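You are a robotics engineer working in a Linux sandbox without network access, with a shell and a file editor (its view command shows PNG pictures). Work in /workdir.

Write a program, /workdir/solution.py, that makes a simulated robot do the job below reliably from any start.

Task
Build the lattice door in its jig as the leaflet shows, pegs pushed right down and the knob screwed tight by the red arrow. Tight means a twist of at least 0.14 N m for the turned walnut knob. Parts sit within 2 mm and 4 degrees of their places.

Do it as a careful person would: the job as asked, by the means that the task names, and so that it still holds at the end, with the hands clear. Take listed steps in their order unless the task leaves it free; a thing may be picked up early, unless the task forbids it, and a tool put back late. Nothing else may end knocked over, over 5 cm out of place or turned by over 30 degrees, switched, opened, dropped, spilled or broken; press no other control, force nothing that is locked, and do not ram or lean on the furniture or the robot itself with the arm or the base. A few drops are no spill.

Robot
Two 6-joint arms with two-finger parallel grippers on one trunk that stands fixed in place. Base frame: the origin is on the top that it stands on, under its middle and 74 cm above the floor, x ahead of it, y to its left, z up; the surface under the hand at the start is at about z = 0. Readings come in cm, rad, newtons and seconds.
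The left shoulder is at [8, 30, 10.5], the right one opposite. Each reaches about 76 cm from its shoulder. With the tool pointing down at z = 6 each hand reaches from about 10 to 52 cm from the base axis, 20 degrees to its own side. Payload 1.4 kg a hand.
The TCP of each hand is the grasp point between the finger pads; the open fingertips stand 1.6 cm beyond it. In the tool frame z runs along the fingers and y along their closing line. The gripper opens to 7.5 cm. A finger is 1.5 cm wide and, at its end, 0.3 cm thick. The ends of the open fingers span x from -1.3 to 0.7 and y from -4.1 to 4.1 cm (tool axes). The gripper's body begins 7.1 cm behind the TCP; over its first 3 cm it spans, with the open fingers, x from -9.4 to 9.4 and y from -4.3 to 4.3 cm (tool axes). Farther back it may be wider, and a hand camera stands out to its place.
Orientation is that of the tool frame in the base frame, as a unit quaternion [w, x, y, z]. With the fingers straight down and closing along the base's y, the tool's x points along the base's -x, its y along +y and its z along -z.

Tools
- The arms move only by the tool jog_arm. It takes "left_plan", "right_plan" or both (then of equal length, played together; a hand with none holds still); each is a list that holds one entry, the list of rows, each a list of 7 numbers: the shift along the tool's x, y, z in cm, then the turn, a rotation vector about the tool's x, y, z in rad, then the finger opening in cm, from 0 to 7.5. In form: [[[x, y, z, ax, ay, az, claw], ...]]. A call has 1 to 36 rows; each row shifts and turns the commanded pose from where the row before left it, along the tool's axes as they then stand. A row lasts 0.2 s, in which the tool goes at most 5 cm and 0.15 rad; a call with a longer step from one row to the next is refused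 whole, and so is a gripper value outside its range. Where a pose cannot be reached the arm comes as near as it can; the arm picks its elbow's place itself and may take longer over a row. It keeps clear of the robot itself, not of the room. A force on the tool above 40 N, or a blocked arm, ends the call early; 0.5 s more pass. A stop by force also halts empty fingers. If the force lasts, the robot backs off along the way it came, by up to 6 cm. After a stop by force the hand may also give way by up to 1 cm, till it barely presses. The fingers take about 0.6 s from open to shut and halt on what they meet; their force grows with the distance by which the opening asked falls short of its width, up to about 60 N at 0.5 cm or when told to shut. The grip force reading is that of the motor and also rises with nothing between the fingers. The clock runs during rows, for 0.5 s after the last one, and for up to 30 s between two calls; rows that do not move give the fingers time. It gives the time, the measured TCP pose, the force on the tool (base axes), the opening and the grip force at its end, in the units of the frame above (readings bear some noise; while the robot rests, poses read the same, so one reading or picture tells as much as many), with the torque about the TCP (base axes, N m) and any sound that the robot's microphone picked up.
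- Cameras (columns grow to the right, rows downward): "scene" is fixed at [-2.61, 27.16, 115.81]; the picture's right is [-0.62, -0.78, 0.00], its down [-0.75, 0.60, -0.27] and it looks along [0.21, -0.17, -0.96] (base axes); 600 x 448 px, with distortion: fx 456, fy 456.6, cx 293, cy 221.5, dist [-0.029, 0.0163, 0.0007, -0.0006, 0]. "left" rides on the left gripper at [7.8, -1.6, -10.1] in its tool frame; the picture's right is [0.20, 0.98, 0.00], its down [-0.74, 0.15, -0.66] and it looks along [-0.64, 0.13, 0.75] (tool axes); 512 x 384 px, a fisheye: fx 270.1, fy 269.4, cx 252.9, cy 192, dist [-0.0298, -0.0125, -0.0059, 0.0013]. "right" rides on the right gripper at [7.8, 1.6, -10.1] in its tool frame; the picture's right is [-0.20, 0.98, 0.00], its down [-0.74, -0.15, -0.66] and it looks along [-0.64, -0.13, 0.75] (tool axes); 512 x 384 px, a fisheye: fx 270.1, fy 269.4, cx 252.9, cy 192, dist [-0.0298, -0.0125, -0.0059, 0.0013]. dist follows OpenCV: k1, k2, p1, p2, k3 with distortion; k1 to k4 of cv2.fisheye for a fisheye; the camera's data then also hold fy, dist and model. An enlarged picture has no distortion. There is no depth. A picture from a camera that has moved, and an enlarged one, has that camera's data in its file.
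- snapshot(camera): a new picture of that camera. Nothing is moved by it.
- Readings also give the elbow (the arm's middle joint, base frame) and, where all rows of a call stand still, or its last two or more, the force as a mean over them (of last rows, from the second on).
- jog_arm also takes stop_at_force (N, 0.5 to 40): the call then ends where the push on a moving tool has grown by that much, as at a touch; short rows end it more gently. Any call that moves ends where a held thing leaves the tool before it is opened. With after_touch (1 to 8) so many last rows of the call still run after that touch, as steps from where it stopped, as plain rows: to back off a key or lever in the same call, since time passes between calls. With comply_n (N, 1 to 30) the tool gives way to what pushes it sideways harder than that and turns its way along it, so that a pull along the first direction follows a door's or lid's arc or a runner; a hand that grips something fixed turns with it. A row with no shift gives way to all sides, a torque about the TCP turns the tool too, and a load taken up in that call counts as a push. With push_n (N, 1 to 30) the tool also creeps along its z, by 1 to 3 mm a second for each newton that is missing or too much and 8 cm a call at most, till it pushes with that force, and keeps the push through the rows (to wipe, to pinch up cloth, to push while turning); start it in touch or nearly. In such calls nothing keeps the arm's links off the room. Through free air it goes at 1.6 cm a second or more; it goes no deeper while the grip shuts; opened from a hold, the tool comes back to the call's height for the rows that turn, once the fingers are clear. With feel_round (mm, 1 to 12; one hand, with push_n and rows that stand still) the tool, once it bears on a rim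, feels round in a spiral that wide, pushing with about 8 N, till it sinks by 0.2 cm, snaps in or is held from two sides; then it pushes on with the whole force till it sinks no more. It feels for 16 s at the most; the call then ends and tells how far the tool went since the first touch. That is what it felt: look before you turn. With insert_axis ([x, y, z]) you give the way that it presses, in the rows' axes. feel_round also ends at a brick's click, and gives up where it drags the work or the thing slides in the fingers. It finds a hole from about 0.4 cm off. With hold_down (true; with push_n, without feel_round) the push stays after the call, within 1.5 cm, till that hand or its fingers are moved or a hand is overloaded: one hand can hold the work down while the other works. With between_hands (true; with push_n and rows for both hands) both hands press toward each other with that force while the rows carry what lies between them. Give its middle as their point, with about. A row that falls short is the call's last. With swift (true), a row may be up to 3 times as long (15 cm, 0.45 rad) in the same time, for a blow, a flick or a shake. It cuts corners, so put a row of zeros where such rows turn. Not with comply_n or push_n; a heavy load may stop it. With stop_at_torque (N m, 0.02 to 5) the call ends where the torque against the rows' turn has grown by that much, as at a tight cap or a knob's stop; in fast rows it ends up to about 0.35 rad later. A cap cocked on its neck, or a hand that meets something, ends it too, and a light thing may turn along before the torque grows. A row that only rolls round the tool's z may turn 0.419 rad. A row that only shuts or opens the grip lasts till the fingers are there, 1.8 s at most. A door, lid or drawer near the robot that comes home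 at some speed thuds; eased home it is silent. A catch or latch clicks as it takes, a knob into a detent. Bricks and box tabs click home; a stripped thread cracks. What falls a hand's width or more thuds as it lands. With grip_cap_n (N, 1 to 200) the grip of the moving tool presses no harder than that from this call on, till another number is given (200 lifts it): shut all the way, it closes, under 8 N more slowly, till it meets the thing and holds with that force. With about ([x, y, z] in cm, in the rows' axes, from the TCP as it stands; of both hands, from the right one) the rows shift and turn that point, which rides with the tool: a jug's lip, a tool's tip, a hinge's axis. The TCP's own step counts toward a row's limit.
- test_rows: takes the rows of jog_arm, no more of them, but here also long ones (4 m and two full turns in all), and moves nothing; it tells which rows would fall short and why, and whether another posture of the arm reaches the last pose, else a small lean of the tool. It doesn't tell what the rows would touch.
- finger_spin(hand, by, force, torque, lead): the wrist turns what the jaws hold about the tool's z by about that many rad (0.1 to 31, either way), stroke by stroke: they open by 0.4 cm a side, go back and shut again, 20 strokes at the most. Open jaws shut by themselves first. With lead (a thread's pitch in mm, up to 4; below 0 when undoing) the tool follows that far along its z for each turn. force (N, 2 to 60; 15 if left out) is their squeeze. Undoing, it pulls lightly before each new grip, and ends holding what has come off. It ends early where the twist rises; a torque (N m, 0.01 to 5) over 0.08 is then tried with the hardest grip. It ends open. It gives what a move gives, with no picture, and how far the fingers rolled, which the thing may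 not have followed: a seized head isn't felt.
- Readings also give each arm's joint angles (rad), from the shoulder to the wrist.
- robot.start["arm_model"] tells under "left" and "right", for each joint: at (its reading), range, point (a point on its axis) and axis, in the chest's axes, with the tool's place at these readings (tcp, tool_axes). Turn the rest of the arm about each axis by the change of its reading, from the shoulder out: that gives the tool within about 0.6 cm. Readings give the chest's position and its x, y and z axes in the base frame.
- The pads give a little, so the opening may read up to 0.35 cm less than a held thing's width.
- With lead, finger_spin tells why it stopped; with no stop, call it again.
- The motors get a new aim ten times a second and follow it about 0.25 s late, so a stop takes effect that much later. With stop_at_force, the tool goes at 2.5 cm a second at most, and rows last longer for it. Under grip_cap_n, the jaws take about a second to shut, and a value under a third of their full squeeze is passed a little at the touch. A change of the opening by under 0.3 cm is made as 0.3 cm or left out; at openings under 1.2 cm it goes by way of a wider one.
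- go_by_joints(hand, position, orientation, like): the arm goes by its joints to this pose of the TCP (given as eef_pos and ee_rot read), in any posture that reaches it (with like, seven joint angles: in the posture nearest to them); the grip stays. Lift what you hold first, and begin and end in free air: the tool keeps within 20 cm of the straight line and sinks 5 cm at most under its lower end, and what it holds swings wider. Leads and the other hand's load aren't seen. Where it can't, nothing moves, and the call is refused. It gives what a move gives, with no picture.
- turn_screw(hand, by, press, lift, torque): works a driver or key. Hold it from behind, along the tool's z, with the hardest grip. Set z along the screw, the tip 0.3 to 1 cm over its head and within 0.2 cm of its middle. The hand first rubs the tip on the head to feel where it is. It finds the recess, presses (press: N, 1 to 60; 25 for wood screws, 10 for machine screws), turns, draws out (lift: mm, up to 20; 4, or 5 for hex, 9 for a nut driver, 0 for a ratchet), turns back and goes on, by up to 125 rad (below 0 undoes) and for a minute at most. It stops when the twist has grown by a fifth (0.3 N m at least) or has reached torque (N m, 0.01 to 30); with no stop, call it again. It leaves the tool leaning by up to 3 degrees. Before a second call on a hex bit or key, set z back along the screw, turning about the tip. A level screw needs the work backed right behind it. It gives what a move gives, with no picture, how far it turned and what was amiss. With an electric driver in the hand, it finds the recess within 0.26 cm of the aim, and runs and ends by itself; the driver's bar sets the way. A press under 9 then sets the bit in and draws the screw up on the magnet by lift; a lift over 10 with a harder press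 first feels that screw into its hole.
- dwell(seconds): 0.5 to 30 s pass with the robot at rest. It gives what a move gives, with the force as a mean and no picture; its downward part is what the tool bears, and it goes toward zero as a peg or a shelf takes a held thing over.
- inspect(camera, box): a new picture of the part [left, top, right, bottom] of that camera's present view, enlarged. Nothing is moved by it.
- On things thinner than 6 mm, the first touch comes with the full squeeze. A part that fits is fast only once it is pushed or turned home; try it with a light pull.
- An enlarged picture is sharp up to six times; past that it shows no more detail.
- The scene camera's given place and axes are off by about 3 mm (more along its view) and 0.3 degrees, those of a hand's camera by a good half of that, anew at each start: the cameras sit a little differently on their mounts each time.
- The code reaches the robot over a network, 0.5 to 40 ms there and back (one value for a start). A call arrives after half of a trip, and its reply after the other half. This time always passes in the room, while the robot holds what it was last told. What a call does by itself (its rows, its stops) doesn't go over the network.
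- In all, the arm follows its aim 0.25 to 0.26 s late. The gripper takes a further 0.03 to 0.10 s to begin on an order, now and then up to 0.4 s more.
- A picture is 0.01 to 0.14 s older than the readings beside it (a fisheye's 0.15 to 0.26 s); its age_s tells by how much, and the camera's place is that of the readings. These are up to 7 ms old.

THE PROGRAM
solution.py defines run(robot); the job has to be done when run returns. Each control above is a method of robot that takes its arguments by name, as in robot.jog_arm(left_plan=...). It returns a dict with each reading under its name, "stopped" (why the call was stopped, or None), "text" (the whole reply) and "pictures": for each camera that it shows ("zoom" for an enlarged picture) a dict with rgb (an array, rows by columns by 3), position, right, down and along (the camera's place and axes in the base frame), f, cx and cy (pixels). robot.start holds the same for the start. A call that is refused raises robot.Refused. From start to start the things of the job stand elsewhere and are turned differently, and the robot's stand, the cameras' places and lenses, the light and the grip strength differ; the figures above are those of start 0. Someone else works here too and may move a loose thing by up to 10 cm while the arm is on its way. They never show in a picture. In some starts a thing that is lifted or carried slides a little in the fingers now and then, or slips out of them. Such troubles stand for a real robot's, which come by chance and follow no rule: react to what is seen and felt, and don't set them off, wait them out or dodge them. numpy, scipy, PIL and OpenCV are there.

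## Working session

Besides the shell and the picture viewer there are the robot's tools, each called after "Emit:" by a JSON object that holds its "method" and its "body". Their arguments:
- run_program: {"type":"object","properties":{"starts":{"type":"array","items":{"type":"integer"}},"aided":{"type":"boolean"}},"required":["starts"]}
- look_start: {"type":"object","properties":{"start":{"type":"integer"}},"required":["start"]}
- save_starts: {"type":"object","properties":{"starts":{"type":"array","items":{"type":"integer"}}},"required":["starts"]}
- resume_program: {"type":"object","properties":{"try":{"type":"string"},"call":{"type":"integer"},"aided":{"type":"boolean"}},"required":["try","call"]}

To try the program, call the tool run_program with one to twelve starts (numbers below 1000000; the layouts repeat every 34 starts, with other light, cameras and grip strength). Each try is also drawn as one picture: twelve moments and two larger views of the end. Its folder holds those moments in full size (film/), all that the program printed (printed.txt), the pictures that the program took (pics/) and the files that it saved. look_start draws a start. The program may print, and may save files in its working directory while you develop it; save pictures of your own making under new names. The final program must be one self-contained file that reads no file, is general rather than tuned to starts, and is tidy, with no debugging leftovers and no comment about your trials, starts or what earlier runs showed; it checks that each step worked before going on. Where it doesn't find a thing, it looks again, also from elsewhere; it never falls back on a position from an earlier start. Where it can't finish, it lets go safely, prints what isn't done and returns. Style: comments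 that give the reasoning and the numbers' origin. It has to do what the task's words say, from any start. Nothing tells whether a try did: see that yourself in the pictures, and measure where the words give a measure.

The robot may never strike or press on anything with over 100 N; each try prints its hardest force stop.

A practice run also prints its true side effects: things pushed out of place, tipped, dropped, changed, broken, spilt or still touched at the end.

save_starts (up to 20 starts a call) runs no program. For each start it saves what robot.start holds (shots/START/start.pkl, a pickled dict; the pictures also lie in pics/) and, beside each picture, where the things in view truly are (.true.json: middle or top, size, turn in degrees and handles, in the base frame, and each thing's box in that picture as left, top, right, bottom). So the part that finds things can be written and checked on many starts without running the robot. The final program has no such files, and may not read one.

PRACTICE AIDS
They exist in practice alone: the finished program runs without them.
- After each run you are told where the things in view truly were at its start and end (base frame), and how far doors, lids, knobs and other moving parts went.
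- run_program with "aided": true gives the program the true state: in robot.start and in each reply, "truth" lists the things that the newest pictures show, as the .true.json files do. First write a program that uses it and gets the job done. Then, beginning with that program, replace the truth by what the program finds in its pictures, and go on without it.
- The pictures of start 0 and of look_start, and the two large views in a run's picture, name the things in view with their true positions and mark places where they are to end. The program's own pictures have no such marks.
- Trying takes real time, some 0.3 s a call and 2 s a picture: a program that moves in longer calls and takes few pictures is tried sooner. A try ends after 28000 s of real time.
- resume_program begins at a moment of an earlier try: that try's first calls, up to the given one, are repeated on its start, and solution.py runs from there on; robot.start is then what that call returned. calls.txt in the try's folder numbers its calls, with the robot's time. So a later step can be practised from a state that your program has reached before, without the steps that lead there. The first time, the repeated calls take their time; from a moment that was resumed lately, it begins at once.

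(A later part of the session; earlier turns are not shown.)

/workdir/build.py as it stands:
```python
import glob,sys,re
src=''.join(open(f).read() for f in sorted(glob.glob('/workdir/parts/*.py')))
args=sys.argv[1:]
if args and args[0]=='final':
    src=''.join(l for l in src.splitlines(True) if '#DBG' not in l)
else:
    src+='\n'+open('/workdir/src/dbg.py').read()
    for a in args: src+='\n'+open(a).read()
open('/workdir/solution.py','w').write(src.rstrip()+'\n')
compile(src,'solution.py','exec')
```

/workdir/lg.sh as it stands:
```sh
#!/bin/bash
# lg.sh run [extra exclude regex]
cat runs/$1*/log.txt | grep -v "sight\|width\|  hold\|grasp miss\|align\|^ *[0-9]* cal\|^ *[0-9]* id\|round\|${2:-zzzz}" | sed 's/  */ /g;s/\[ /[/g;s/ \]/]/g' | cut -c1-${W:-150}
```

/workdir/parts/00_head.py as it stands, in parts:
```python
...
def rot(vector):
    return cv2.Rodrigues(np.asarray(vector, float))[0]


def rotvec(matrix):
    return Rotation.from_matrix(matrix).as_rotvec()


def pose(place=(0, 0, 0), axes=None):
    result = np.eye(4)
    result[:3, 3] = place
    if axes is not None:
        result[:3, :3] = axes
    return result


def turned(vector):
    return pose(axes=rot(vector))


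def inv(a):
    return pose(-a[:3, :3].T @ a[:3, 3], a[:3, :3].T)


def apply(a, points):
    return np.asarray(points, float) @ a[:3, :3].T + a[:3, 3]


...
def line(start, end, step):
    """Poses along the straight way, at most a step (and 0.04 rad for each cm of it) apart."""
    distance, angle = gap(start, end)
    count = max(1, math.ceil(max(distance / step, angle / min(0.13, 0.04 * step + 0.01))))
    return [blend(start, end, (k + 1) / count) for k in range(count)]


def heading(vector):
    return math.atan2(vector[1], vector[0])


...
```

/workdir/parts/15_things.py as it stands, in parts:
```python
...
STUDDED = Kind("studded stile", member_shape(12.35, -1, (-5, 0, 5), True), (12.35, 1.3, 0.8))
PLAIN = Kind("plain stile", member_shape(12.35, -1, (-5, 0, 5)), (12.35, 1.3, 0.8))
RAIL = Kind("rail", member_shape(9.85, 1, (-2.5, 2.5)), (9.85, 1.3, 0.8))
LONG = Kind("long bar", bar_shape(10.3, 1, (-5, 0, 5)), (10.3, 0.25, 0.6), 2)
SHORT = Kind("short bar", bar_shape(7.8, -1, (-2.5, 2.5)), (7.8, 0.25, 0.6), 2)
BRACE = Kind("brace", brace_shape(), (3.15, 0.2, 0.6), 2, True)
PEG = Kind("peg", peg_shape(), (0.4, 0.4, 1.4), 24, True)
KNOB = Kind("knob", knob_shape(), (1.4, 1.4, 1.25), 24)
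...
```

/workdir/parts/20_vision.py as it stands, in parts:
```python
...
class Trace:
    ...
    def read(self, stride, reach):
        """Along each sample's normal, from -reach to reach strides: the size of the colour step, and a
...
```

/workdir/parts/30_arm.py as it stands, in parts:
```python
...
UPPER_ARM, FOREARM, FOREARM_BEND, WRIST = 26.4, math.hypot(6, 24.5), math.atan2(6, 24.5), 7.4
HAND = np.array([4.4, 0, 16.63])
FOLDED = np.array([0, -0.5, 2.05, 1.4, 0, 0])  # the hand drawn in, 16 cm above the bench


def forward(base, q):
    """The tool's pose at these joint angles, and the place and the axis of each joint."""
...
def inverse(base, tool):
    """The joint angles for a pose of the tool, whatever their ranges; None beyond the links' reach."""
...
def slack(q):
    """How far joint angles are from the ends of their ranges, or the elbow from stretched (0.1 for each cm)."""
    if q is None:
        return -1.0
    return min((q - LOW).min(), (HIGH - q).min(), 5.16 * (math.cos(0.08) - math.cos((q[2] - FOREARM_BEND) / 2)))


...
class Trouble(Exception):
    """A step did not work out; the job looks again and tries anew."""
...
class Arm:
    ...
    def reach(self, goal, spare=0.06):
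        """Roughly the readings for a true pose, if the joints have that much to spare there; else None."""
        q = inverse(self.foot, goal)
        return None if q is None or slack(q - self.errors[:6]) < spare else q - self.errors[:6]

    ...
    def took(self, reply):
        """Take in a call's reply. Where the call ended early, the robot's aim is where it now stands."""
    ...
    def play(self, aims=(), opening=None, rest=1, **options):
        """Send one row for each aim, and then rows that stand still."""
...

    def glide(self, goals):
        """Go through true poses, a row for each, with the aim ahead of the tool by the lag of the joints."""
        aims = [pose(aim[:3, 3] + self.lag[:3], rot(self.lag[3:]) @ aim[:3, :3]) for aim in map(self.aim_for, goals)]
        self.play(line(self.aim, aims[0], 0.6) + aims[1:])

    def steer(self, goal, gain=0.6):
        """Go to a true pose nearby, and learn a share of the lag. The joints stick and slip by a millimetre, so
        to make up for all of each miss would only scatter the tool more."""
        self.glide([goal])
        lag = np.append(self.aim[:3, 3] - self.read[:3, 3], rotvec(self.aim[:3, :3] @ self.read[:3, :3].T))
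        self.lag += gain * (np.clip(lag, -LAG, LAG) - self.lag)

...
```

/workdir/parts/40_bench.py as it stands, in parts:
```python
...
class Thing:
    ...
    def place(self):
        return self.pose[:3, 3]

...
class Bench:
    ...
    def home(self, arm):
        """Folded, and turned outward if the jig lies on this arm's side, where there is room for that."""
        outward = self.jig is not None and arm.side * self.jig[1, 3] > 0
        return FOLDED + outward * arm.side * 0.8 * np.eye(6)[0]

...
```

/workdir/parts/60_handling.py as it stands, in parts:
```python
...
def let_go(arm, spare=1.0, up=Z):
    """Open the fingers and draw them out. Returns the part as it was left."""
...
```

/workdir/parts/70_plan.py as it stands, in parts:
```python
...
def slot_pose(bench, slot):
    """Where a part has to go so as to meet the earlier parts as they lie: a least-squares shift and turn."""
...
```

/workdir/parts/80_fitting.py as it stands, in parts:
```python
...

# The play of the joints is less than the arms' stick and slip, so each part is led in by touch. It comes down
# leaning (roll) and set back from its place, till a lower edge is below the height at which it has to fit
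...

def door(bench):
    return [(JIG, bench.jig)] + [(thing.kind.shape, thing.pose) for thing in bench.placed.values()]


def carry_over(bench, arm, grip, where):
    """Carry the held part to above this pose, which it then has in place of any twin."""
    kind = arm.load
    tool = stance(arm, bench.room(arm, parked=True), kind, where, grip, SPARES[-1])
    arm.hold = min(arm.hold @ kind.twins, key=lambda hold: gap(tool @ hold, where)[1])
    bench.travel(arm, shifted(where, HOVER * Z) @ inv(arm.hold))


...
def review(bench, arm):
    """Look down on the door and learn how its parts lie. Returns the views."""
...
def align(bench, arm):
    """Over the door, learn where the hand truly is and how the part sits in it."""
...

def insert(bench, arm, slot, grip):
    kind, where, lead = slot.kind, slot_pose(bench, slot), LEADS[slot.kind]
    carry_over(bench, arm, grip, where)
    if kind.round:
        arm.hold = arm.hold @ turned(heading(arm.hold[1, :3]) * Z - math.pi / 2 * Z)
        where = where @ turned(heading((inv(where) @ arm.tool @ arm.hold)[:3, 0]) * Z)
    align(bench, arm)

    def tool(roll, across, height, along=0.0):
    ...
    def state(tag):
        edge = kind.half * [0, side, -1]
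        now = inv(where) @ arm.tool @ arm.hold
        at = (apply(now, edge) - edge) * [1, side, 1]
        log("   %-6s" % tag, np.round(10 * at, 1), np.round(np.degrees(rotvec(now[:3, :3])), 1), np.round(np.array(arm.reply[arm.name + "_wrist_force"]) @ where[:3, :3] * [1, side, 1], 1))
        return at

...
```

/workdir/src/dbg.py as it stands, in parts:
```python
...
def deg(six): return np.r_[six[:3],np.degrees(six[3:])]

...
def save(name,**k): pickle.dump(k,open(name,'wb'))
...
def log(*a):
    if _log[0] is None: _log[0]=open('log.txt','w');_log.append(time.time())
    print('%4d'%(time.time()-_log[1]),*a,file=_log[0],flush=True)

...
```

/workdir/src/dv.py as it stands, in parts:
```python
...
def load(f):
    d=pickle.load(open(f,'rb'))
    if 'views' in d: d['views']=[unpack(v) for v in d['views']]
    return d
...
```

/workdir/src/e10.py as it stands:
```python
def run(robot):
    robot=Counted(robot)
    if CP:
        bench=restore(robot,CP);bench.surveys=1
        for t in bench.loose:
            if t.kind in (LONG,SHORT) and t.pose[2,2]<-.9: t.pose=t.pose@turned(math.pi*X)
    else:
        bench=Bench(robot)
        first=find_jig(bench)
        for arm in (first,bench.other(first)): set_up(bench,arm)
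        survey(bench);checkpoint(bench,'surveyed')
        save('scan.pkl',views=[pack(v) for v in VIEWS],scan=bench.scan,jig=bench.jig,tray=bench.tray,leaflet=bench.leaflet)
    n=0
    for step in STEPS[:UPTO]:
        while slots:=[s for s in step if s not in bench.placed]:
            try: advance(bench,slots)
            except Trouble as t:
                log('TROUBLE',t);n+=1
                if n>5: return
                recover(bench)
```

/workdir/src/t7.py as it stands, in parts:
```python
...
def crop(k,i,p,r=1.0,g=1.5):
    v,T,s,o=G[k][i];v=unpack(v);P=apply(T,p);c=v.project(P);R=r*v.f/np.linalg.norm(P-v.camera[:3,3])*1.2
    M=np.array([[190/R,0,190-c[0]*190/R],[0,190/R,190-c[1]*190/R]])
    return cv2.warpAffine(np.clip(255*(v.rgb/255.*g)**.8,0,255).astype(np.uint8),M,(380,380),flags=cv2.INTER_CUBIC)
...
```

```bash
cd /workdir; python3 - <<'E'
import re
p='parts/30_arm.py';s=open(p).read()
s=s.replace('''HAND = np.array([4.4, 0, 16.63])
''','''HAND = np.array([4.4, 0, 16.63])
STIFFNESS = np.array([80, 80, 80, 10, 10, 10])  # N m for each rad that a joint is kept from its aim, as the readings show
''')
old=s[s.index('    def glide(self, goals):'):s.index('    def steer(self, goal')]
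new='''    def glide(self, goals, pushes=None):
        """Go through true poses, a row for each, with the aim ahead of the tool by the lag of the joints. Each
        may have a push (a point of the tool, a force), for which the joints are wound up like springs."""
        aims = [pose(aim[:3, 3] + self.lag[:3], rot(self.lag[3:]) @ aim[:3, :3]) for aim in map(self.aim_for, goals)]
        for k, (point, force) in enumerate(pushes or ()):
            q = inverse(self.base, aims[k])
            if q is not None:
                _, places, axes = forward(self.base, q)
                torques = np.cross(axes, apply(aims[k], point) - places) @ force / 100
                aims[k] = forward(self.base, q + torques / STIFFNESS)[0]
        self.play(line(self.aim, aims[0], 0.6) + aims[1:])

'''
s=s.replace(old,new);open(p,'w').write(s)

p='parts/80_fitting.py';s=open(p).read()
old=s[s.index('# The play of the joints'):s.index('def door(bench)')]
new='''# The play of the joints is less than the arms' stick and slip, so each part is led in by touch, as by hand. It
# comes down with one end raised (lift), leaning (roll) and set back (along, across), till its lowest corner is
# below the height at which it has to fit between others (entry) by sink. It slides till that corner meets the
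# walls, is laid level and righted along them, and then goes down. The frame has walls on one side only.
Lead = collections.namedtuple("Lead", "entry sink lift roll along across sides")
STILE_LEAD = Lead(0.54, 0.54, 0.9, 0, 0.3, 0.1, (-1,))
BAR_LEAD = Lead(1.2, 0.17, 0.6, 0.35, 0.25, 0.22, (1, -1))
LEADS = {STUDDED: STILE_LEAD, PLAIN: STILE_LEAD, RAIL: Lead(0.8, 0.8, 1.15, 0, 0.3, 0.2, (1,)),
         PEG: Lead(1.6, 0.15, 0, 0.3, 0, 0.3, (1, -1)), LONG: BAR_LEAD, SHORT: BAR_LEAD,
         BRACE: Lead(1.2, 0.4, 0.7, 0, 0.35, 0, (1,)), KNOB: Lead(0.8, 0.1, 0, 0.2, 0, 0.25, (1, -1))}


'''
s=s.replace(old,new)
old=s[s.index('def insert(bench'):]
new='''class Guide:
    """Moves a held part about its place. Its state tells how the leading corner is shifted (along, across, height)
    and the part turned about it (lift, roll, swerve), and how hard it pushes (forth, aside, down) and where
    (spot: 1 at the leading end, -1 at the other). Forth and aside are toward the walls."""

    def __init__(self, arm, where, end, side):
        self.arm, self.where, self.signs, kind = arm, where, np.array([end, side, 1]), arm.load
        self.corner = kind.half * [0 if kind.round else end, side * (kind is not BRACE), -1]
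        self.length = 2 * kind.half[0]
        self.state = dict.fromkeys("along across height lift roll swerve forth aside down spot".split(), 0.0)

    def tool(self, along, across, height, lift, roll, swerve, **_):
        end, side, _ = self.signs
        axes = rot(swerve / self.length * Z) @ rot(end * lift / self.length * Y) @ rot(-side * roll * X)
        return self.where @ pose(self.corner + self.signs * (along, across, height), axes) @ pose(-self.corner) @ inv(self.arm.hold)

    def push(self, forth, aside, down, spot, **_):
        return apply(self.arm.hold, self.corner * [spot, 1, 1]), self.where[:3, :3] @ (self.signs * (forth, aside, -down))

    def steer(self, **changes):
        self.state.update(changes)
        self.arm.steer(self.tool(**self.state))

    def go(self, *legs):
        """Each leg is a number of rows and the changes that are made evenly over them."""
        states = []
        for rows, changes in legs:
            states += [{key: value + k / rows * (changes.get(key, value) - value) for key, value in self.state.items()}
                       for k in range(1, rows + 1)]
            self.state = states[-1]
        self.arm.glide([self.tool(**state) for state in states], [self.push(**state) for state in states])
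        self.tell()  #DBG

    def tell(self, tag=""):  #DBG
        now = inv(self.where) @ self.arm.tool @ self.arm.hold  #DBG
        log("   %-5s" % tag, np.round(10 * (apply(now, self.corner) - self.corner) * self.signs, 1), "far", np.round(10 * (apply(now, self.corner * [-1, 1, 1]) - self.corner * [-1, 1, 1]) * self.signs, 1)[1:], "roll %.1f" % np.degrees(rotvec(now[:3, :3])[0]))  #DBG

    def height(self):
        """How far the higher end is from home."""
        ends = np.outer((1, -1), self.corner * X)
        return (apply(inv(self.where) @ self.arm.tool @ self.arm.hold, ends) - ends)[:, 2].max()


def lead_in(bench, guide, lead):
    """One try at bringing a part home. Wood slides on wood at about half the force that presses it."""
    arm, kind = guide.arm, guide.arm.load
    guide.steer(along=-lead.along, across=-lead.across, height=lead.entry + 1.5, lift=lead.lift, roll=lead.roll, spot=1)
    guide.steer(height=lead.entry + 0.8)
    align(bench, arm)
    guide.steer(height=lead.entry + 0.3)
    guide.tell("above")  #DBG
    forth, aside, down = 1.5 * bool(lead.along), 1.2 * bool(lead.across), 1.5 * (kind is not BRACE)
    guide.go((3, dict(height=lead.entry - lead.sink)), (2, dict(down=down)))
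    guide.go((5, dict(along=0, across=0, forth=forth, aside=aside)))
    if lead.lift:
        guide.go((5, dict(lift=0, spot=0, down=2, forth=0.7 * forth, aside=0.7 * aside)))
    if lead.roll:
        guide.go((8, dict(roll=0, down=2.5, forth=0.4 * forth, aside=0.7 * aside)))
    guide.go((2, dict(forth=0, aside=0, down=3)), (3, dict(height=min(guide.state["height"], max(guide.height() - 0.3, 0)))))
    for k in range(8):
        height = guide.height()
        if height < 0.2 or height > lead.entry - 0.25 and k:
            break
        size = 2 + 0.5 * k
        guide.go((1, dict(height=max(height - 0.2, 0))), *[(3, dict(forth=size * a, aside=size * b)) for a, b in ((-1, 0), (0, -1), (1, 0), (0, 1), (0, 0))])
    return guide.height() < 0.25


def insert(bench, arm, slot, grip):
    kind, where, lead = slot.kind, slot_pose(bench, slot), LEADS[slot.kind]
    carry_over(bench, arm, grip, where)
    if kind.round:
        arm.hold = arm.hold @ turned(heading(arm.hold[1, :3]) * Z - math.pi / 2 * Z)
        where = where @ turned(heading((inv(where) @ arm.tool @ arm.hold)[:3, 0]) * Z)
    align(bench, arm)
    sides = sorted(lead.sides, key=lambda s: -slack(arm.reach(where @ turned(-s * lead.roll * X) @ pose(2 * Z) @ inv(arm.hold), -1)))
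    done = 0
    for attempt in range(10):
        guide = Guide(arm, where, (1, -1)[attempt % 2], sides[0])
        log("  attempt", attempt, guide.signs, deg(arm.lag))  #DBG
        if lead_in(bench, guide, lead):
            done += 1
            if done >= PECKS.get(kind, 1):
                break
        guide.go((2, dict(forth=0, aside=0, down=0)), (5, dict(height=lead.entry + 1.5)))
    else:
        raise Trouble("no fit")
    guide.go((2, dict(height=0, down=5)), (2, dict(down=0.5)))
    align(bench, arm); guide.tell('seen')
    if kind is KNOB:
        for _ in range(4):
            reply = arm.took(arm.robot.finger_spin(hand=arm.name, by=31, force=15, torque=0.2, lead=1))
            log(reply["text"])
    thing = let_go(arm)
    thing.pose = where
    bench.placed[slot] = thing
    review(bench, arm)


'''
s=s.replace(old,new);open(p,'w').write(s)
E
echo "CP='/workdir/runs/019_start1/cp_162.pkl';UPTO=8;PECKS={LONG:2,SHORT:2,BRACE:2}" > src/e9.py; python3 build.py src/e10.py src/e9.py
```

```text
(no output)
```

Emit:
{"method": "resume_program", "body": {"try": "019_start1", "call": 162}}

```text
start 1: the program crashed; ended at 1194 s after 532 calls; force stops 0; side effects: door long2 is still touched; picture: runs/027_start1/film.png
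truly, at the start (base frame, cm): studded cherry stile middle [33.9, 31.1, 1.2], turned -1.0 degrees; cherry door rail middle [35.8, 44.0, 0.8], turned 176.0 degrees; plain cherry stile middle [34.1, 36.9, 0.8], turned -7.0 degrees; cherry door rail middle [22.6, 57.8, 0.8], turned 65.0 degrees; long lattice bar middle [58.0, -19.5, 0.6], turned -112.0 degrees; long lattice bar middle [14.1, -3.2, 0.6], turned -62.0 degrees; short lattice bar middle [30.2, -39.7, 1.1], turned -82.0 degrees; short lattice bar middle [33.5, -16.5, 1.5], turned 0.0 degrees; short lattice bar middle [44.2, -15.2, 1.5], turned 84.0 degrees; pointed walnut brace middle [29.3, -13.6, 1.5], turned -180.0 degrees; walnut peg middle [33.1, -26.9, 2.3], turned -8.0 degrees; pointed walnut brace middle [28.3, -27.3, 1.5], turned 0.0 degrees; walnut peg middle [35.8, -31.5, 2.3], turned -90.0 degrees; pointed walnut brace middle [35.0, -21.3, 1.5], turned 178.0 degrees; walnut peg middle [50.9, -36.1, 1.4], turned -74.0 degrees; pointed walnut brace middle [18.8, -41.4, 0.6], turned 144.0 degrees
truly, at the end (base frame, cm): studded cherry stile middle [25.4, 12.0, 2.4], turned -90.0 degrees; cherry door rail middle [33.9, 23.1, 2.0], turned 180.0 degrees; plain cherry stile middle [42.6, 12.0, 2.0], turned 90.0 degrees; cherry door rail middle [34.0, 0.9, 2.0], turned 0.0 degrees; long lattice bar middle [58.0, -19.5, 0.6], turned -112.0 degrees; long lattice bar middle [31.4, 12.1, 7.1], turned -90.0 degrees; short lattice bar middle [30.2, -39.7, 1.1], turned -82.0 degrees; short lattice bar middle [33.5, -16.5, 1.5], turned 0.0 degrees; short lattice bar middle [44.2, -15.2, 1.5], turned 84.0 degrees; pointed walnut brace middle [29.3, -13.6, 1.5], turned -180.0 degrees; pointed walnut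 brace middle [28.3, -27.3, 1.5], turned 0.0 degrees; walnut peg middle [25.5, 0.9, 2.6], turned -11.0 degrees; pointed walnut brace middle [35.0, -21.3, 1.5], turned 178.0 degrees; walnut peg middle [42.5, 23.1, 2.6], turned 147.0 degrees; pointed walnut brace middle [18.8, -41.4, 0.6], turned 144.0 degrees; walnut peg middle [42.6, 0.9, 2.6], turned -33.0 degrees
Traceback (most recent call last):
  File "solution.py", line 2056, in run
    try: advance(bench,slots)
         ~~~~~~~^^^^^^^^^^^^^
  File "solution.py", line 1961, in advance
    insert(bench, carry.arm, slot, carry.grip)
    ~~~~~~^^^^^^^^^^^^^^^^^^^^^^^^^^^^^^^^^^^^
  File "solution.py", line 1927, in insert
    raise Trouble("no fit")
<run_path>.Trouble: no fit

During handling of the above exception, another exception occurred:

Traceback (most recent call last):
  File "solution.py", line 2060, in run
    recover(bench)
    ~~~~~~~^^^^^^^
  File "solution.py", line 1973, in recover
    if arm.load: raise RuntimeError  #DBG
                 ^^^^^^^^^^^^^^^^^^
RuntimeError
```

```bash
cd /workdir; ./lg.sh 027 "review" | cut -c5- | head -170
```

```text
tudded stile left cost 0.1 [34.123 31.979 0.8] None
attempt 0 [1 -1 1] [0. 0. 0. 0. 0. 0.]
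above [-2.8 -1.3 7.9] far [-2. 16.5] roll -0.0
[-3.2 -1.2 -0.2] far [-1.2 9.4] roll 0.0
[3.6 1.2 -0.1] far [0.6 7.2] roll -0.2
[3.6 -0.1 0.7] far [0.3 -0.2] roll 0.0
[2.9 -0.8 0.3] far [-0.4 -0.2] roll 0.1
[1.7 -1.7 0.6] far [-0.6 0.] roll 0.1
seen [-0.7 0.1 -0.1] far [0.3 0.1] roll -0.1
refit studded stile 0.62 508 [-0.671 -0.544 0.051] [0.047 0.021]
plain stile left cost 0.1 [34.171 37.861 0.8] None
attempt 0 [1 -1 1] [0. 0. 0. 0. 0. 0.]
above [-3.6 0.2 12.3] far [-0.1 21.7] roll -0.6
[-2.9 -1.1 0.3] far [-0.8 9.8] roll 0.0
[1.6 -0.5 0.4] far [-0.3 8.2] roll 0.1
[2.7 -0.8 0.2] far [0.6 0.2] roll 0.0
[-0.1 -2.2 -0.2] far [-2.2 0.3] roll 0.6
[-0.2 -1.5 0.2] far [-1.5 1.4] roll 0.2
seen [0.5 0.1 0.2] far [0.8 0.6] roll -0.3
refit plain stile 0.66 385 [0.461 -0.029 0.127] [0.036 0.017]
rail left cost 0.1 [22.241 58.508 0.8] None
attempt 0 [1 1 1] [0. 0. 0. 0. 0. 0.]
above [-2.7 -2.6 11.9] far [-1.8 22.8] roll 0.2
[-3.2 -1.4 -0.9] far [-1.7 10.7] roll -0.1
[0.6 1.5 -1.4] far [1.1 9.6] roll 0.4
[2.3 1.8 -0.2] far [1. 0.1] roll -0.5
[0.5 -0.6 -0.6] far [-0.6 0.1] roll -0.6
[0.2 0.1 -0.5] far [-1.1 0.7] roll -0.4
seen [0.2 -0. 0.6] far [-1.3 0.7] roll -0.7
refit rail 0.67 389 [0.78 -0.035 0.489] [0.047 0.033]
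rail left cost 0.1 [35.712 45.011 0.8] None
attempt 0 [1 1 1] [0. 0. 0. 0. 0. 0.]
 above [-3.4 -0.9 13.] far [-1.1 25.] roll 0.1
 [-2.9 -2.7 3.9] far [-2.9 15.5] roll 0.0
 [0.6 -0.4 3.6] far [-1.7 15.4] roll 0.4
 [1.4 -0.3 4.3] far [-0.4 5.3] roll -0.1
 [0.5 -0.9 3.7] far [-1.6 5.1] roll -0.3
 [-0.6 -0.2 -0.2] far [-0.3 -0.3] roll 0.0
 [-0.7 -0.5 -0.6] far [-0.4 -0.1] roll 0.2
 seen [-0.9 -0.4 -0.5] far [-0.2 -0.2] roll 0.2
 refit plain stile 0.77 657 [0.15 -0.741 0.036] [0.046 0.02]
 refit rail 0.69 386 [0.749 -0.272 0.277] [0.047 0.032]
 refit rail 0.69 550 [-0.784 -0.467 0.051] [0.041 0.02]
 peg right cost 0.0 [36.854 -30.937 2.32] None
 attempt 0 [1 1 1] [0. 0. 0. 0. 0. 0.]
 above [-0. -3.4 18.2] far [-3.4 18.2] roll -17.1
 [-0.4 -3.4 15.2] far [-3.4 15.2] roll -17.4
 [0.5 2.9 12.1] far [2.9 12.1] roll -16.8
 [0.2 4.2 9.4] far [4.2 9.4] roll 0.3
 [0.9 1.1 0.7] far [1.1 0.7] roll -0.1
 [0.8 1.1 1.7] far [1.1 1.7] roll -0.2
 seen [-0.3 0.5 1.5] far [0.5 1.5] roll -0.3
 refit studded stile 0.55 222 [0.148 0.22 0.353] [0.05 0.029]
 refit peg 0.71 19 [0.887 -0.306 59.369] [0.131 0.076]
 peg right cost 1.5 [34.139 -26.356 2.3] [18.901 1.474 1.4]
 set down [0.133 -0.027 0.279 0.097 -0.177 0.025]
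 peg left cost 0.0 [19.034 1.448 1.4] None
 attempt 0 [1 1 1] [0. 0. 0. 0. 0. 0.]
 above [0.3 -2.7 19.] far [-2.7 19.] roll -17.0
 [-0.2 -2.7 14.2] far [-2.7 14.2] roll -17.2
 [0.1 1. 12.4] far [1. 12.4] roll -16.7
 [-0.2 2. 10.9] far [2. 10.9] roll -0.1
 [-0.2 -0.7 4.4] far [-0.7 4.4] roll -0.3
 [0.7 -0.1 -0.4] far [-0.1 -0.4] roll 0.1
 [0.7 -0.1 -0.4] far [-0.1 -0.4] roll -0.1
 seen [0.3 -0.1 -0.3] far [-0.1 -0.3] roll 0.1
 refit studded stile 0.66 389 [-0.539 0.332 -0.006] [0.061 0.023]
 refit rail 0.63 397 [-0.709 -0.562 -0.17] [0.045 0.028]
 refit peg 0.68 35 [0.688 0.84 -16.006] [0.081 0.119]
 peg right cost 0.6 [51.664 -27.324 1.4] None
 attempt 0 [1 1 1] [0. 0. 0. 0. 0. 0.]
 above [-0.4 -3.5 20.1] far [-3.5 20.1] roll -17.3
 [-0.3 -2.6 15.5] far [-2.6 15.5] roll -17.3
 [-0.5 1.3 12.6] far [1.3 12.6] roll -17.1
 [0.2 3.4 8.4] far [3.4 8.4] roll 0.5
 [1.1 1.9 9.1] far [1.9 9.1] roll -0.1
 [0.9 2.2 0.4] far [2.2 0.4] roll 0.7
 [0.8 0.7 2.8] far [0.7 2.8] roll 0.1
 seen [-1. 0.4 3.] far [0.4 3.] roll 0.6
 refit studded stile 0.56 229 [-0.548 -0.206 -0.182] [0.048 0.028]
 refit plain stile 0.76 347 [-0.149 -0.188 -0.241] [0.041 0.015]
 refit rail 0.69 329 [-0.434 0.121 -0.31] [0.039 0.018]
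 refit peg 0.69 25 [-0.03 -0.482 149.835] [0.094 0.064]
 peg right cost 1.5 [51.897 -35.483 1.4] [18.901 1.474 1.4]
 set down [0.162 0.116 0.286 0.533 -0.24 0.147]
 peg left cost 0.0 [19.063 1.59 1.4] None
 attempt 0 [1 -1 1] [0. 0. 0. 0. 0. 0.]
 above [0.2 -3.6 18.9] far [-3.6 18.9] roll 17.3
 [0.6 -3.2 14.7] far [-3.2 14.7] roll 17.3
 [-0. 1.2 11.8] far [1.2 11.8] roll 16.7
 [-0.5 2.7 8.6] far [2.7 8.6] roll 0.5
 [0.2 0.2 1.5] far [0.2 1.5] roll 0.5
 [0.2 -0. 1.5] far [-0. 1.5] roll 0.4
 seen [0.1 0.1 1.4] far [0.1 1.4] roll -0.1
 refit rail 0.57 523 [0.036 -0.053 -0.31] [0.044 0.024]
 refit peg 0.68 31 [0.261 -0.163 -15.806] [0.137 0.128]
 long bar left cost 0.1 [14.97 -2.661 0.6] None
 attempt 0 [1 1 1] [0. 0. 0. 0. 0. 0.]
 above [-2.7 -2.6 15.1] far [-3.3 22.4] roll -20.3
 [-3.8 -0.9 9.] far [-1.6 16.8] roll -19.9
 [-1.6 -0.1 8.4] far [-0.3 16.4] roll -20.0
 [-1.5 -0.3 9.] far [0.6 12.3] roll -20.1
 [-1.5 1.3 6.2] far [1. 7.7] roll -0.0
 [-2.3 -0.3 2.9] far [-0. 4.1] roll 0.2
 [-2.9 -1.6 1.3] far [-1.2 4.3] roll -0.5
 [-2.8 -0.6 1.1] far [-1.4 4.7] roll -0.3
 [-2.6 -1.8 1.3] far [-1.6 4.5] roll -0.5
 [-2.7 -0.9 1.4] far [-1.3 4.4] roll -0.3
 [-2.6 -0.4 1.1] far [-0.2 4.1] roll -0.1
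 [-2.4 0. 0.9] far [-0.6 4.2] roll -0.4
 [-1.9 -0. 0.9] far [-0.8 3.9] roll -0.6
 [-2.3 -0.3 0.8] far [-0.6 4.4] roll -0.3
 [0.2 2.2 24.] far [2.1 24.2] roll 0.5
 attempt 1 [-1 1 1] [-0.051 0.141 -0.157 0.218 -0.03 0.348]
 above [-3.4 -2.1 16.7] far [-2. 21.4] roll -20.1
 [-6.1 0.1 6.4] far [0.2 15.4] roll -19.4
 [-0.5 4.5 6.5] far [3.9 13.] roll -19.1
 [-0.3 5.3 7.5] far [5.1 9.4] roll -19.4
 [-0.9 6. 7.2] far [8.2 8.1] roll 1.0
 [-1.4 5.2 6.9] far [5.3 8.1] roll 0.9
 [-1.1 2.8 7.2] far [2.2 7.8] roll 0.3
 [-1.1 2.3 6.7] far [1.7 8.] roll 0.3
 [-0.6 1.5 7.1] far [2.1 8.] roll 0.2
 [0.5 -0.5 7.] far [1.3 7.4] roll -0.1
 [0. -1.6 6.9] far [0.8 7.3] roll -0.6
 [-0.1 -0.3 6.8] far [0.5 7.8] roll -0.3
 [-0.4 -0.4 7.3] far [0.5 7.3] roll -0.2
 [0.3 -1.5 7.1] far [0.7 7.5] roll -0.4
 [-1.1 -1. 24.7] far [-0.3 26.6] roll -0.2
 attempt 2 [1 1 1] [-0.033 0.013 -0.091 0.237 0.016 0.283]
 above [-2.8 -1.4 15.4] far [-1.4 22.] roll -20.5
 [-4.2 1.5 10.1] far [0. 18.5] roll -19.8
 [-1.9 5.9 8.1] far [0.8 18.1] roll -19.7
 [1.4 5.4 10.5] far [2.3 12.1] roll -19.6
 [1.7 5.6 10.4] far [2.3 8.1] roll 0.4
 [0.7 4.5 8.4] far [1.2 6.7] roll 0.2
 [0.7 3.3 7.4] far [0.9 7.2] roll 0.1
 [-0.6 1.3 6.9] far [0.7 6.7] roll -0.0
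 [-0.5 0.4 6.9] far [0.4 6.7] roll -0.2
 [-0.1 0.5 7.3] far [0.6 6.2] roll 0.1
 [0.2 0.5 7.] far [0.3 6.8] roll -0.2
 [4.2 0.6 9.2] far [1.4 5.6] roll 0.3
 [8.6 13.2 11.1] far [9.9 4.5] roll 2.4
 [0.3 0.4 24.5] far [0.5 23.7] roll 0.3
 attempt 3 [-1 1 1] [-0.093 0.025 -0.12 0.2 0.085 0.188]
 above [-2.5 -0.6 13.4] far [-0.7 19.9] roll -20.0
 [-4.3 1.2 7.4] far [0.6 14.5] roll -19.7
 [-1.4 3.9 6.] far [2.9 12.8] roll -19.1
 [-0.2 5.2 6.7] far [6. 7.7] roll -19.0
 [-0.7 6.6 7.1] far [8.5 7.7] roll 1.3
 [-1.2 5.7 6.6] far [5.3 7.2] roll 1.2
 [-1.3 4.4 6.7] far [3.3 6.7] roll 0.6
 [-1. 4.2 6.3] far [3.4 6.7] roll 0.8
 [-1. 2.4 6.4] far [2.5 7.] roll 0.3
 [0.1 0.5 6.4] far [2.4 6.9] roll -0.0
 [-0.1 0.9 6.5] far [0.7 6.6] roll -0.1
 [-0.8 -0.3 6.2] far [0.5 6.9] roll -0.4
 [-0.9 -0.3 6.3] far [0.8 6.4] roll 0.1
 [-1. -0.2 6.2] far [0.6 6.6] roll -0.0
 [-0.1 -1. 23.9] far [-0.6 24.6] roll -0.1
 attempt 4 [1 1 1] [-0.077 0.093 -0.077 0.072 -0.09 0.044]
 above [-1.7 -1.1 14.6] far [-2.9 21.] roll -20.2
 [-4.2 -1.7 10.] far [-3.1 18.] roll -20.0
 [-2. 4.1 7.1] far [-1.9 17.9] roll -20.2
 [-1.6 1. 9.8] far [-2.8 14.9] roll -20.3
 [-1.1 1.2 11.4] far [-1.4 13.4] roll -0.2
 [-2.3 -0.5 10.8] far [-2.8 12.8] roll -0.5
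 [-6.4 -1. 6.4] far [-2.3 11.9] roll 0.2
 [-0.3 1.8 22.4] far [1.2 22.8] roll 0.7
 attempt 5 [-1 1 1] [0.012 0.113 -0.228 0.338 0.196 0.113]
```

```bash
cd /workdir; awk '/long bar left/{f=1} f' runs/027_start1/log.txt | grep "hold\|align\|attempt\|width\|grasp" | sed 's/  */ /g;s/\[ /[/g;s/ \]/]/g;s/ sd .*//' | cut -c5-120 | head -40; ls runs/027_start1/d0*align* | tail -n 11; ls runs/027_start1/pics | tail -n 3
```

```text
 grasp miss [0.078 -0.07 0.035 -0.053 0.007 0.206] sag [0.139 -0.027 -0.172] [-0.1, -0.9, -0.2]
 width 0.42 0.5 56.7
 hold 0.77 199 [-0.05 -0.002 -0.117 0.012 -0.089 -0.052]
 align 0.68 2105 [-0.042 -0.03 0.004] [0.003 0.004 0.003 0.024 0.023 0.009]
 hold 0.68 202 [-0.145 0.002 0.013 0.017 -0.065 -0.024]
 attempt 0 [1 1 1] [0. 0. 0. 0. 0. 0.]
 align 0.67 1500 [0.033 0.067 -0.001] [0.003 0.004 0.004 0.027 0.02 0.011]
 hold 0.68 200 [-0.046 0.007 0.035 0.305 -1.097 0.203]
 attempt 1 [-1 1 1] [-0.051 0.141 -0.157 0.218 -0.03 0.348]
 align 0.63 1608 [0.015 -0.024 0.012] [0.003 0.005 0.006 0.033 0.022 0.012]
 hold 0.61 198 [0.049 -0.036 0.079 0.191 -2.06 0.24]
 attempt 2 [1 1 1] [-0.033 0.013 -0.091 0.237 0.016 0.283]
 align 0.63 1616 [-0.009 0.018 -0.006] [0.003 0.005 0.005 0.033 0.021 0.012]
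 hold 0.63 199 [-0.019 0.001 0.011 0.04 -0.72 0.121]
 attempt 3 [-1 1 1] [-0.093 0.025 -0.12 0.2 0.085 0.188]
 align 0.65 1678 [-0.025 0.062 -0.047] [0.003 0.005 0.005 0.03 0.02 0.012]
 hold 0.64 197 [0.038 0.007 0.032 0.026 -1.807 -0.045]
 attempt 4 [1 1 1] [-0.077 0.093 -0.077 0.072 -0.09 0.044]
 align 0.62 1734 [-0.007 0.04 -0.029] [0.003 0.005 0.005 0.031 0.02 0.012]
 hold 0.72 186 [0.062 0.008 0.049 0.054 -0.609 0.089]
 attempt 5 [-1 1 1] [0.012 0.113 -0.228 0.338 0.196 0.113]
 align 0.65 1718 [-0.007 0.013 -0.014] [0.004 0.004 0.005 0.03 0.023 0.011]
 hold 0.70 190 [0.038 0.007 0.084 0.052 -1.541 -0.354]
 attempt 6 [1 1 1] [0.007 0.036 -0.175 0.476 -0.032 -0.025]
 align 0.65 1733 [0.006 0.059 0.] [0.003 0.005 0.006 0.031 0.02 0.011]
 hold 0.70 200 [0.071 0.011 0.054 -0.005 -0.151 0.258]
 attempt 7 [-1 1 1] [-0.095 0.142 -0.19 0.19 -0.101 0.174]
 align 0.64 1753 [-0.012 0.04 -0.05] [0.004 0.005 0.006 0.032 0.022 0.012]
 hold 0.71 200 [0.023 0.001 0.036 0.04 -0.621 -0.103]
 attempt 8 [1 1 1] [-0.141 0.049 -0.281 0.391 -0.068 0.071]
 align 0.64 1742 [0.008 0.043 -0.008] [0.004 0.004 0.006 0.03 0.021 0.012]
 hold 0.69 201 [-0.007 0.002 0.011 -0.003 0.112 0.101]
 attempt 9 [-1 1 1] [-0.076 0.043 -0.151 0.179 -0.035 0.178]
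 align 0.64 1758 [-0.067 0.043 -0.025] [0.004 0.004 0.006 0.03 0.021 0.012]
 hold 0.69 201 [0.016 -0.003 0.012 0.033 -0.601 -0.135]
runs/027_start1/d0132_align.jpg
runs/027_start1/d0135_align.jpg
runs/027_start1/d0138_align.jpg
runs/027_start1/d0141_align.jpg
runs/027_start1/d0144_align.jpg
runs/027_start1/d0147_align.jpg
runs/027_start1/d0150_align.jpg
runs/027_start1/d0153_align.jpg
runs/027_start1/d0156_align.jpg
runs/027_start1/d0159_align.jpg
runs/027_start1/d0162_align.jpg
735_zoom.png
736_zoom.json
736_zoom.png
```

```bash
cd /workdir; cat mont.py; ls runs/027_start1/d013[0-9]* runs/027_start1/d016*; python3 mont.py tmp/m.png 2 512 runs/027_start1/d0136_hold.jpg runs/027_start1/d0137_hold.jpg runs/027_start1/d0163_hold.jpg runs/027_start1/d0164_hold.jpg
```

```text
import sys
from PIL import Image, ImageDraw
def mont(files,out,cols=3,scale=1.0):
    ims=[Image.open(f).convert('RGB') for f in files]
    if scale!=1: ims=[i.resize((int(i.width*scale),int(i.height*scale)),Image.LANCZOS) for i in ims]
    w=max(i.width for i in ims);h=max(i.height for i in ims)
    rows=(len(ims)+cols-1)//cols
    im=Image.new('RGB',(w*cols,h*rows))
    d=ImageDraw.Draw(im)
    for j,i in enumerate(ims):
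        im.paste(i,((j%cols)*w,(j//cols)*h)); d.text(((j%cols)*w+3,(j//cols)*h+3),files[j].split('/')[-1],fill=(255,255,0))
    im.save(out)
if __name__=='__main__':
    mont(sys.argv[4:],sys.argv[1],int(sys.argv[2]),float(sys.argv[3]))
runs/027_start1/d0130_hold.jpg
runs/027_start1/d0131_hold.jpg
runs/027_start1/d0132_align.jpg
runs/027_start1/d0133_hold.jpg
runs/027_start1/d0134_hold.jpg
runs/027_start1/d0135_align.jpg
runs/027_start1/d0136_hold.jpg
runs/027_start1/d0137_hold.jpg
runs/027_start1/d0138_align.jpg
runs/027_start1/d0139_hold.jpg
runs/027_start1/d0160_hold.jpg
runs/027_start1/d0161_hold.jpg
runs/027_start1/d0162_align.jpg
runs/027_start1/d0163_hold.jpg
runs/027_start1/d0164_hold.jpgbash:  5382 Killed                     python3 mont.py tmp/m.png 2 512 runs/027_start1/d0136_hold.jpg runs/027_start1/d0137_hold.jpg runs/027_start1/d0163_hold.jpg runs/027_start1/d0164_hold.jpg
```

```bash
cd /workdir; python3 mont.py tmp/m.png 2 1 runs/027_start1/d0136_hold.jpg runs/027_start1/d0137_hold.jpg runs/027_start1/d0163_hold.jpg runs/027_start1/d0164_hold.jpg
```

```text
(no output)
```

View /workdir/tmp/m.png

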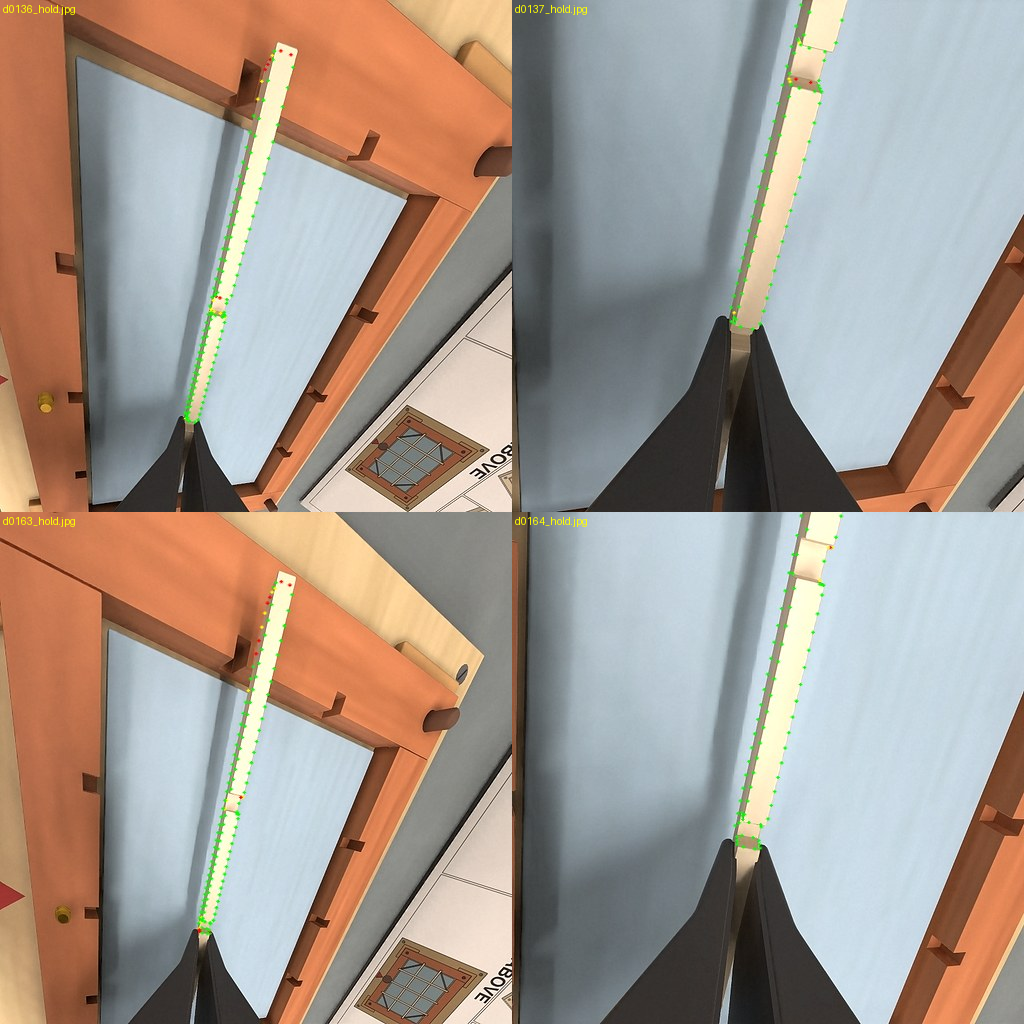

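```bash
cd /workdir; ls runs/027_start1/d012[4-9]*; python3 - <<'E'
from PIL import Image
import glob
fs=[f for f in sorted(glob.glob('runs/027_start1/d01[23]*hold.jpg')) if int(f.split('/d0')[1][:3])>=126][:6]
print(fs)
im=Image.new('RGB',(6*170,512))
for i,f in enumerate(fs): im.paste(Image.open(f).crop((160,0,330,512)),(170*i,0))
im.resize((1530,768),Image.LANCZOS).save('tmp/m.png')
E
```

```text
runs/027_start1/d0124_review.jpg
runs/027_start1/d0125_review.jpg
runs/027_start1/d0126_review.jpg
runs/027_start1/d0127_review.jpg
runs/027_start1/d0128_sight.jpg
runs/027_start1/d0129_sight.jpg
['runs/027_start1/d0130_hold.jpg', 'runs/027_start1/d0131_hold.jpg', 'runs/027_start1/d0133_hold.jpg', 'runs/027_start1/d0134_hold.jpg', 'runs/027_start1/d0136_hold.jpg', 'runs/027_start1/d0137_hold.jpg']
```

View /workdir/tmp/m.png

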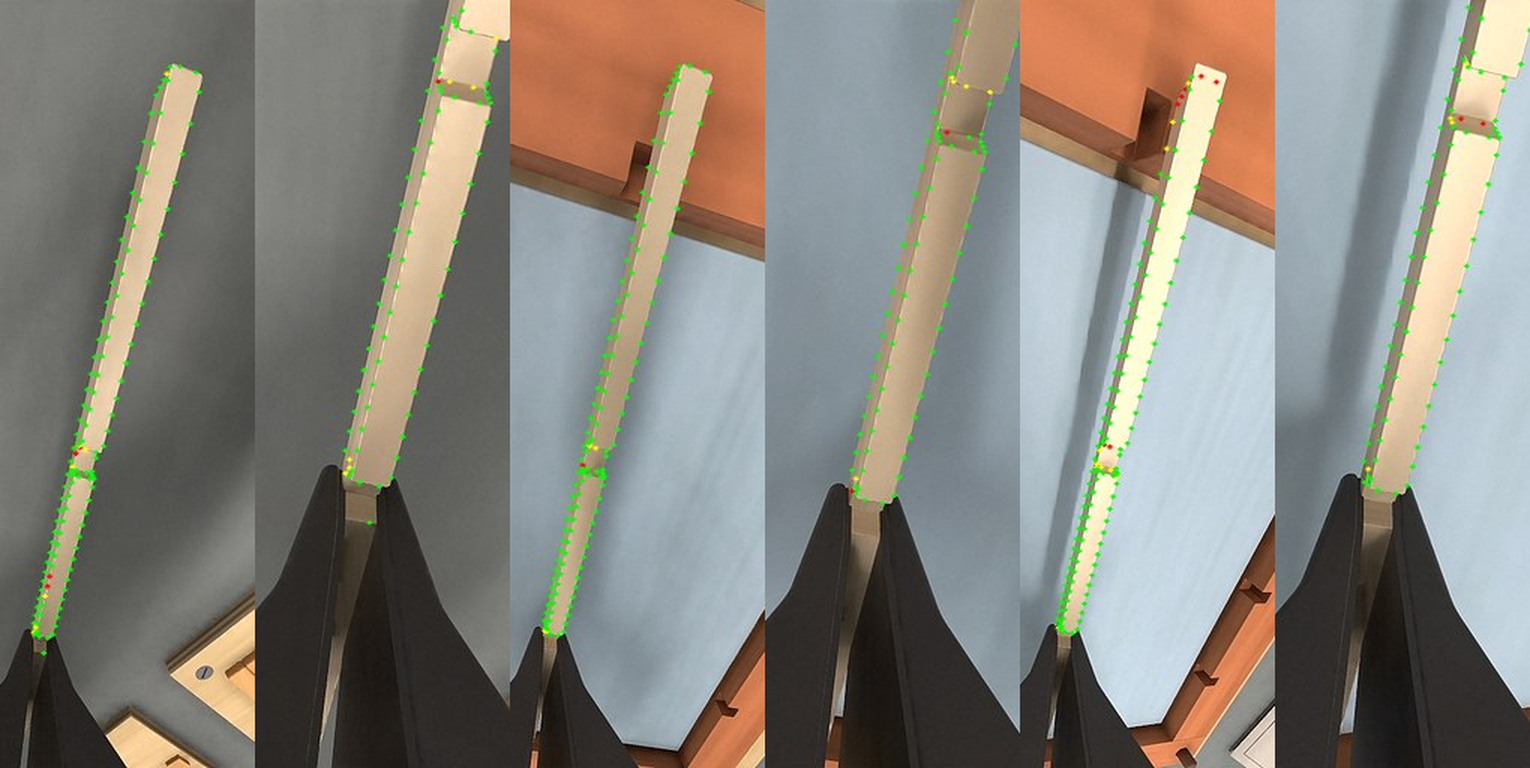

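```bash
cd /workdir; python3 - <<'E'
import json,glob
f=sorted(glob.glob('shots/15/pics/*.true.json'))[0]
d=json.load(open(f))
print(type(d)); 
for t in (d if isinstance(d,list) else d[list(d)[0]])[:20]:
    if 'bar' in str(t): print(t)
E
grep -h "  hold" runs/02[0-57]*/log.txt | sed 's/  */ /g;s/\[ /[/g;s/ \]/]/g;s/ sd .*//' | awk '{gsub(/[][]/,""); if (($5>0.08||$5<-0.08||$7>0.08||$7<-0.08||$9>0.7||$9<-0.7)) print}' | head -50; grep -h "  hold" runs/02[0-57]*/log.txt | wc -l
```

```text
<class 'dict'>
 6 hold 0.69 215 -0.107 -0.05 -0.149 -0.422 -0.023 -0.042
 41 hold 0.74 161 0.011 -0.014 0.012 0.307 0.822 -0.2
 59 hold 0.72 172 -0.079 -0.113 -0.086 0.253 0.098 0.084
 90 hold 0.78 167 -0.026 -0.11 -0.144 -0.137 -0.278 -0.011
 176 hold 0.78 180 0.089 -0.018 0.09 0.083 0.233 0.091
 344 hold 0.56 15 -0.127 0.022 -0.078 -0.198 -0.503 -0.
 535 hold 0.58 29 0.061 0.033 0.094 -0.075 0.318 0.044
 6 hold 0.68 212 -0.083 0.002 -0.175 -0.283 -0.472 -0.046
 9 hold 0.62 215 0.008 -0.01 0.085 0.501 -5.199 0.203
 32 hold 0.66 162 -0.058 0.046 0.01 -0.347 -0.734 0.259
 35 hold 0.69 161 0.016 -0.013 -0. 0.3 0.816 -0.231
 138 hold 0.57 13 -0.019 -0.014 -0.008 0.15 0.867 0.002
 140 hold 0.57 13 -0.123 0.021 -0.075 -0.162 -0.42 -0.003
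 159 hold 0.32 14 0.027 0.056 0.137 -0.472 -5.718 -0.099
 159 hold 0.27 14 -0.015 0.031 0.14 -0.24 -6.024 -0.041
 6 hold 0.68 214 -0.13 -0.022 -0.072 -0.098 -0.035 -0.299
 30 hold 0.71 175 -0.001 0.07 0.032 -0.614 -0.76 0.258
 68 hold 0.78 173 -0.078 -0.04 -0.128 -0.067 0.005 0.022
 83 hold 0.67 176 -0. 0.002 0. -0.082 -0.994 -0.051
 139 hold 0.57 16 -0.147 0.027 -0.072 -0.249 -0.216 -0.003
 168 hold 0.26 14 -0.06 0.034 0.108 -0.085 -0.895 -0.054
 14 hold 0.63 216 0.003 -0.001 -0.01 -0.067 1.068 0.096
 29 hold 0.73 161 0.014 -0.012 -0.001 0.365 0.774 -0.233
 43 hold 0.74 171 -0.022 -0.127 -0.128 -0.067 0.076 0.322
 115 hold 0.55 15 -0.16 0.018 -0.068 -0.157 -0.261 -0.002
 134 hold 0.37 12 0.082 0.009 0.084 0.002 -0.417 0.
 135 hold 0.23 15 -0.027 0.033 0.088 0.287 -0.653 0.037
 193 hold 0.90 15 -0.163 0.013 -0.065 -0.072 -0.276 -0.
 217 hold 0.64 215 -0.166 0.031 -0.019 -0.019 -0.105 -0.083
 221 hold 0.66 200 -0.037 0.008 0.036 0.242 -1.021 0.15
 246 hold 0.65 218 0.032 -0.003 -0.031 0.027 1.13 -0.136
 394 hold 0.73 222 0.139 -0.03 -0.05 0.109 -0.037 -0.281
 471 hold 0.82 141 -0.06 -0.079 -0.037 -0.301 1.152 -0.234
 475 hold 0.64 143 -0.016 0.072 -0.024 0.28 -1.687 0.323
 523 hold 0.65 141 -0.003 0. 0.014 0.045 -0.725 0.037
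 537 hold 0.64 141 -0.012 0.002 0.013 0.034 -0.717 -0.064
 550 hold 0.66 140 -0.091 -0.001 -0.011 0.039 -0.206 0.044
 8 hold 0.67 212 -0.074 0.014 -0.14 -0.169 -0.517 -0.055
 93 hold 0.79 174 -0.038 -0.03 -0.114 -0.222 -0.295 0.142
 122 hold 0.60 18 -0.095 0.006 -0.064 -0.392 0.033 0.
 161 hold 0.59 14 -0.13 -0.029 0.025 0.088 -0.667 -0.009
 164 hold 0.59 15 -0.13 0.034 -0.066 -0.333 -0.266 -0.017
 193 hold 0.35 14 -0.14 0.025 0.099 -0.286 -1.494 -0.003
 199 hold 0.46 12 -0.117 0.028 -0.023 -0.304 -0.12 -0.071
 202 hold 0.41 12 -0.116 0.027 -0.022 -0.272 -0.146 -0.062
 242 hold 0.69 13 -0.143 -0.022 -0.134 0.477 0.578 -0.006
 245 hold 0.91 13 -0.117 0.03 -0.064 -0.133 -0.193 -0.015
 269 hold 0.77 199 -0.05 -0.002 -0.117 0.012 -0.089 -0.052
 272 hold 0.68 202 -0.145 0.002 0.013 0.017 -0.065 -0.024
 276 hold 0.68 200 -0.046 0.007 0.035 0.305 -1.097 0.203
213Traceback (most recent call last):
  File "<stdin>", line 5, in <module>
TypeError: 'float' object is not subscriptable
```

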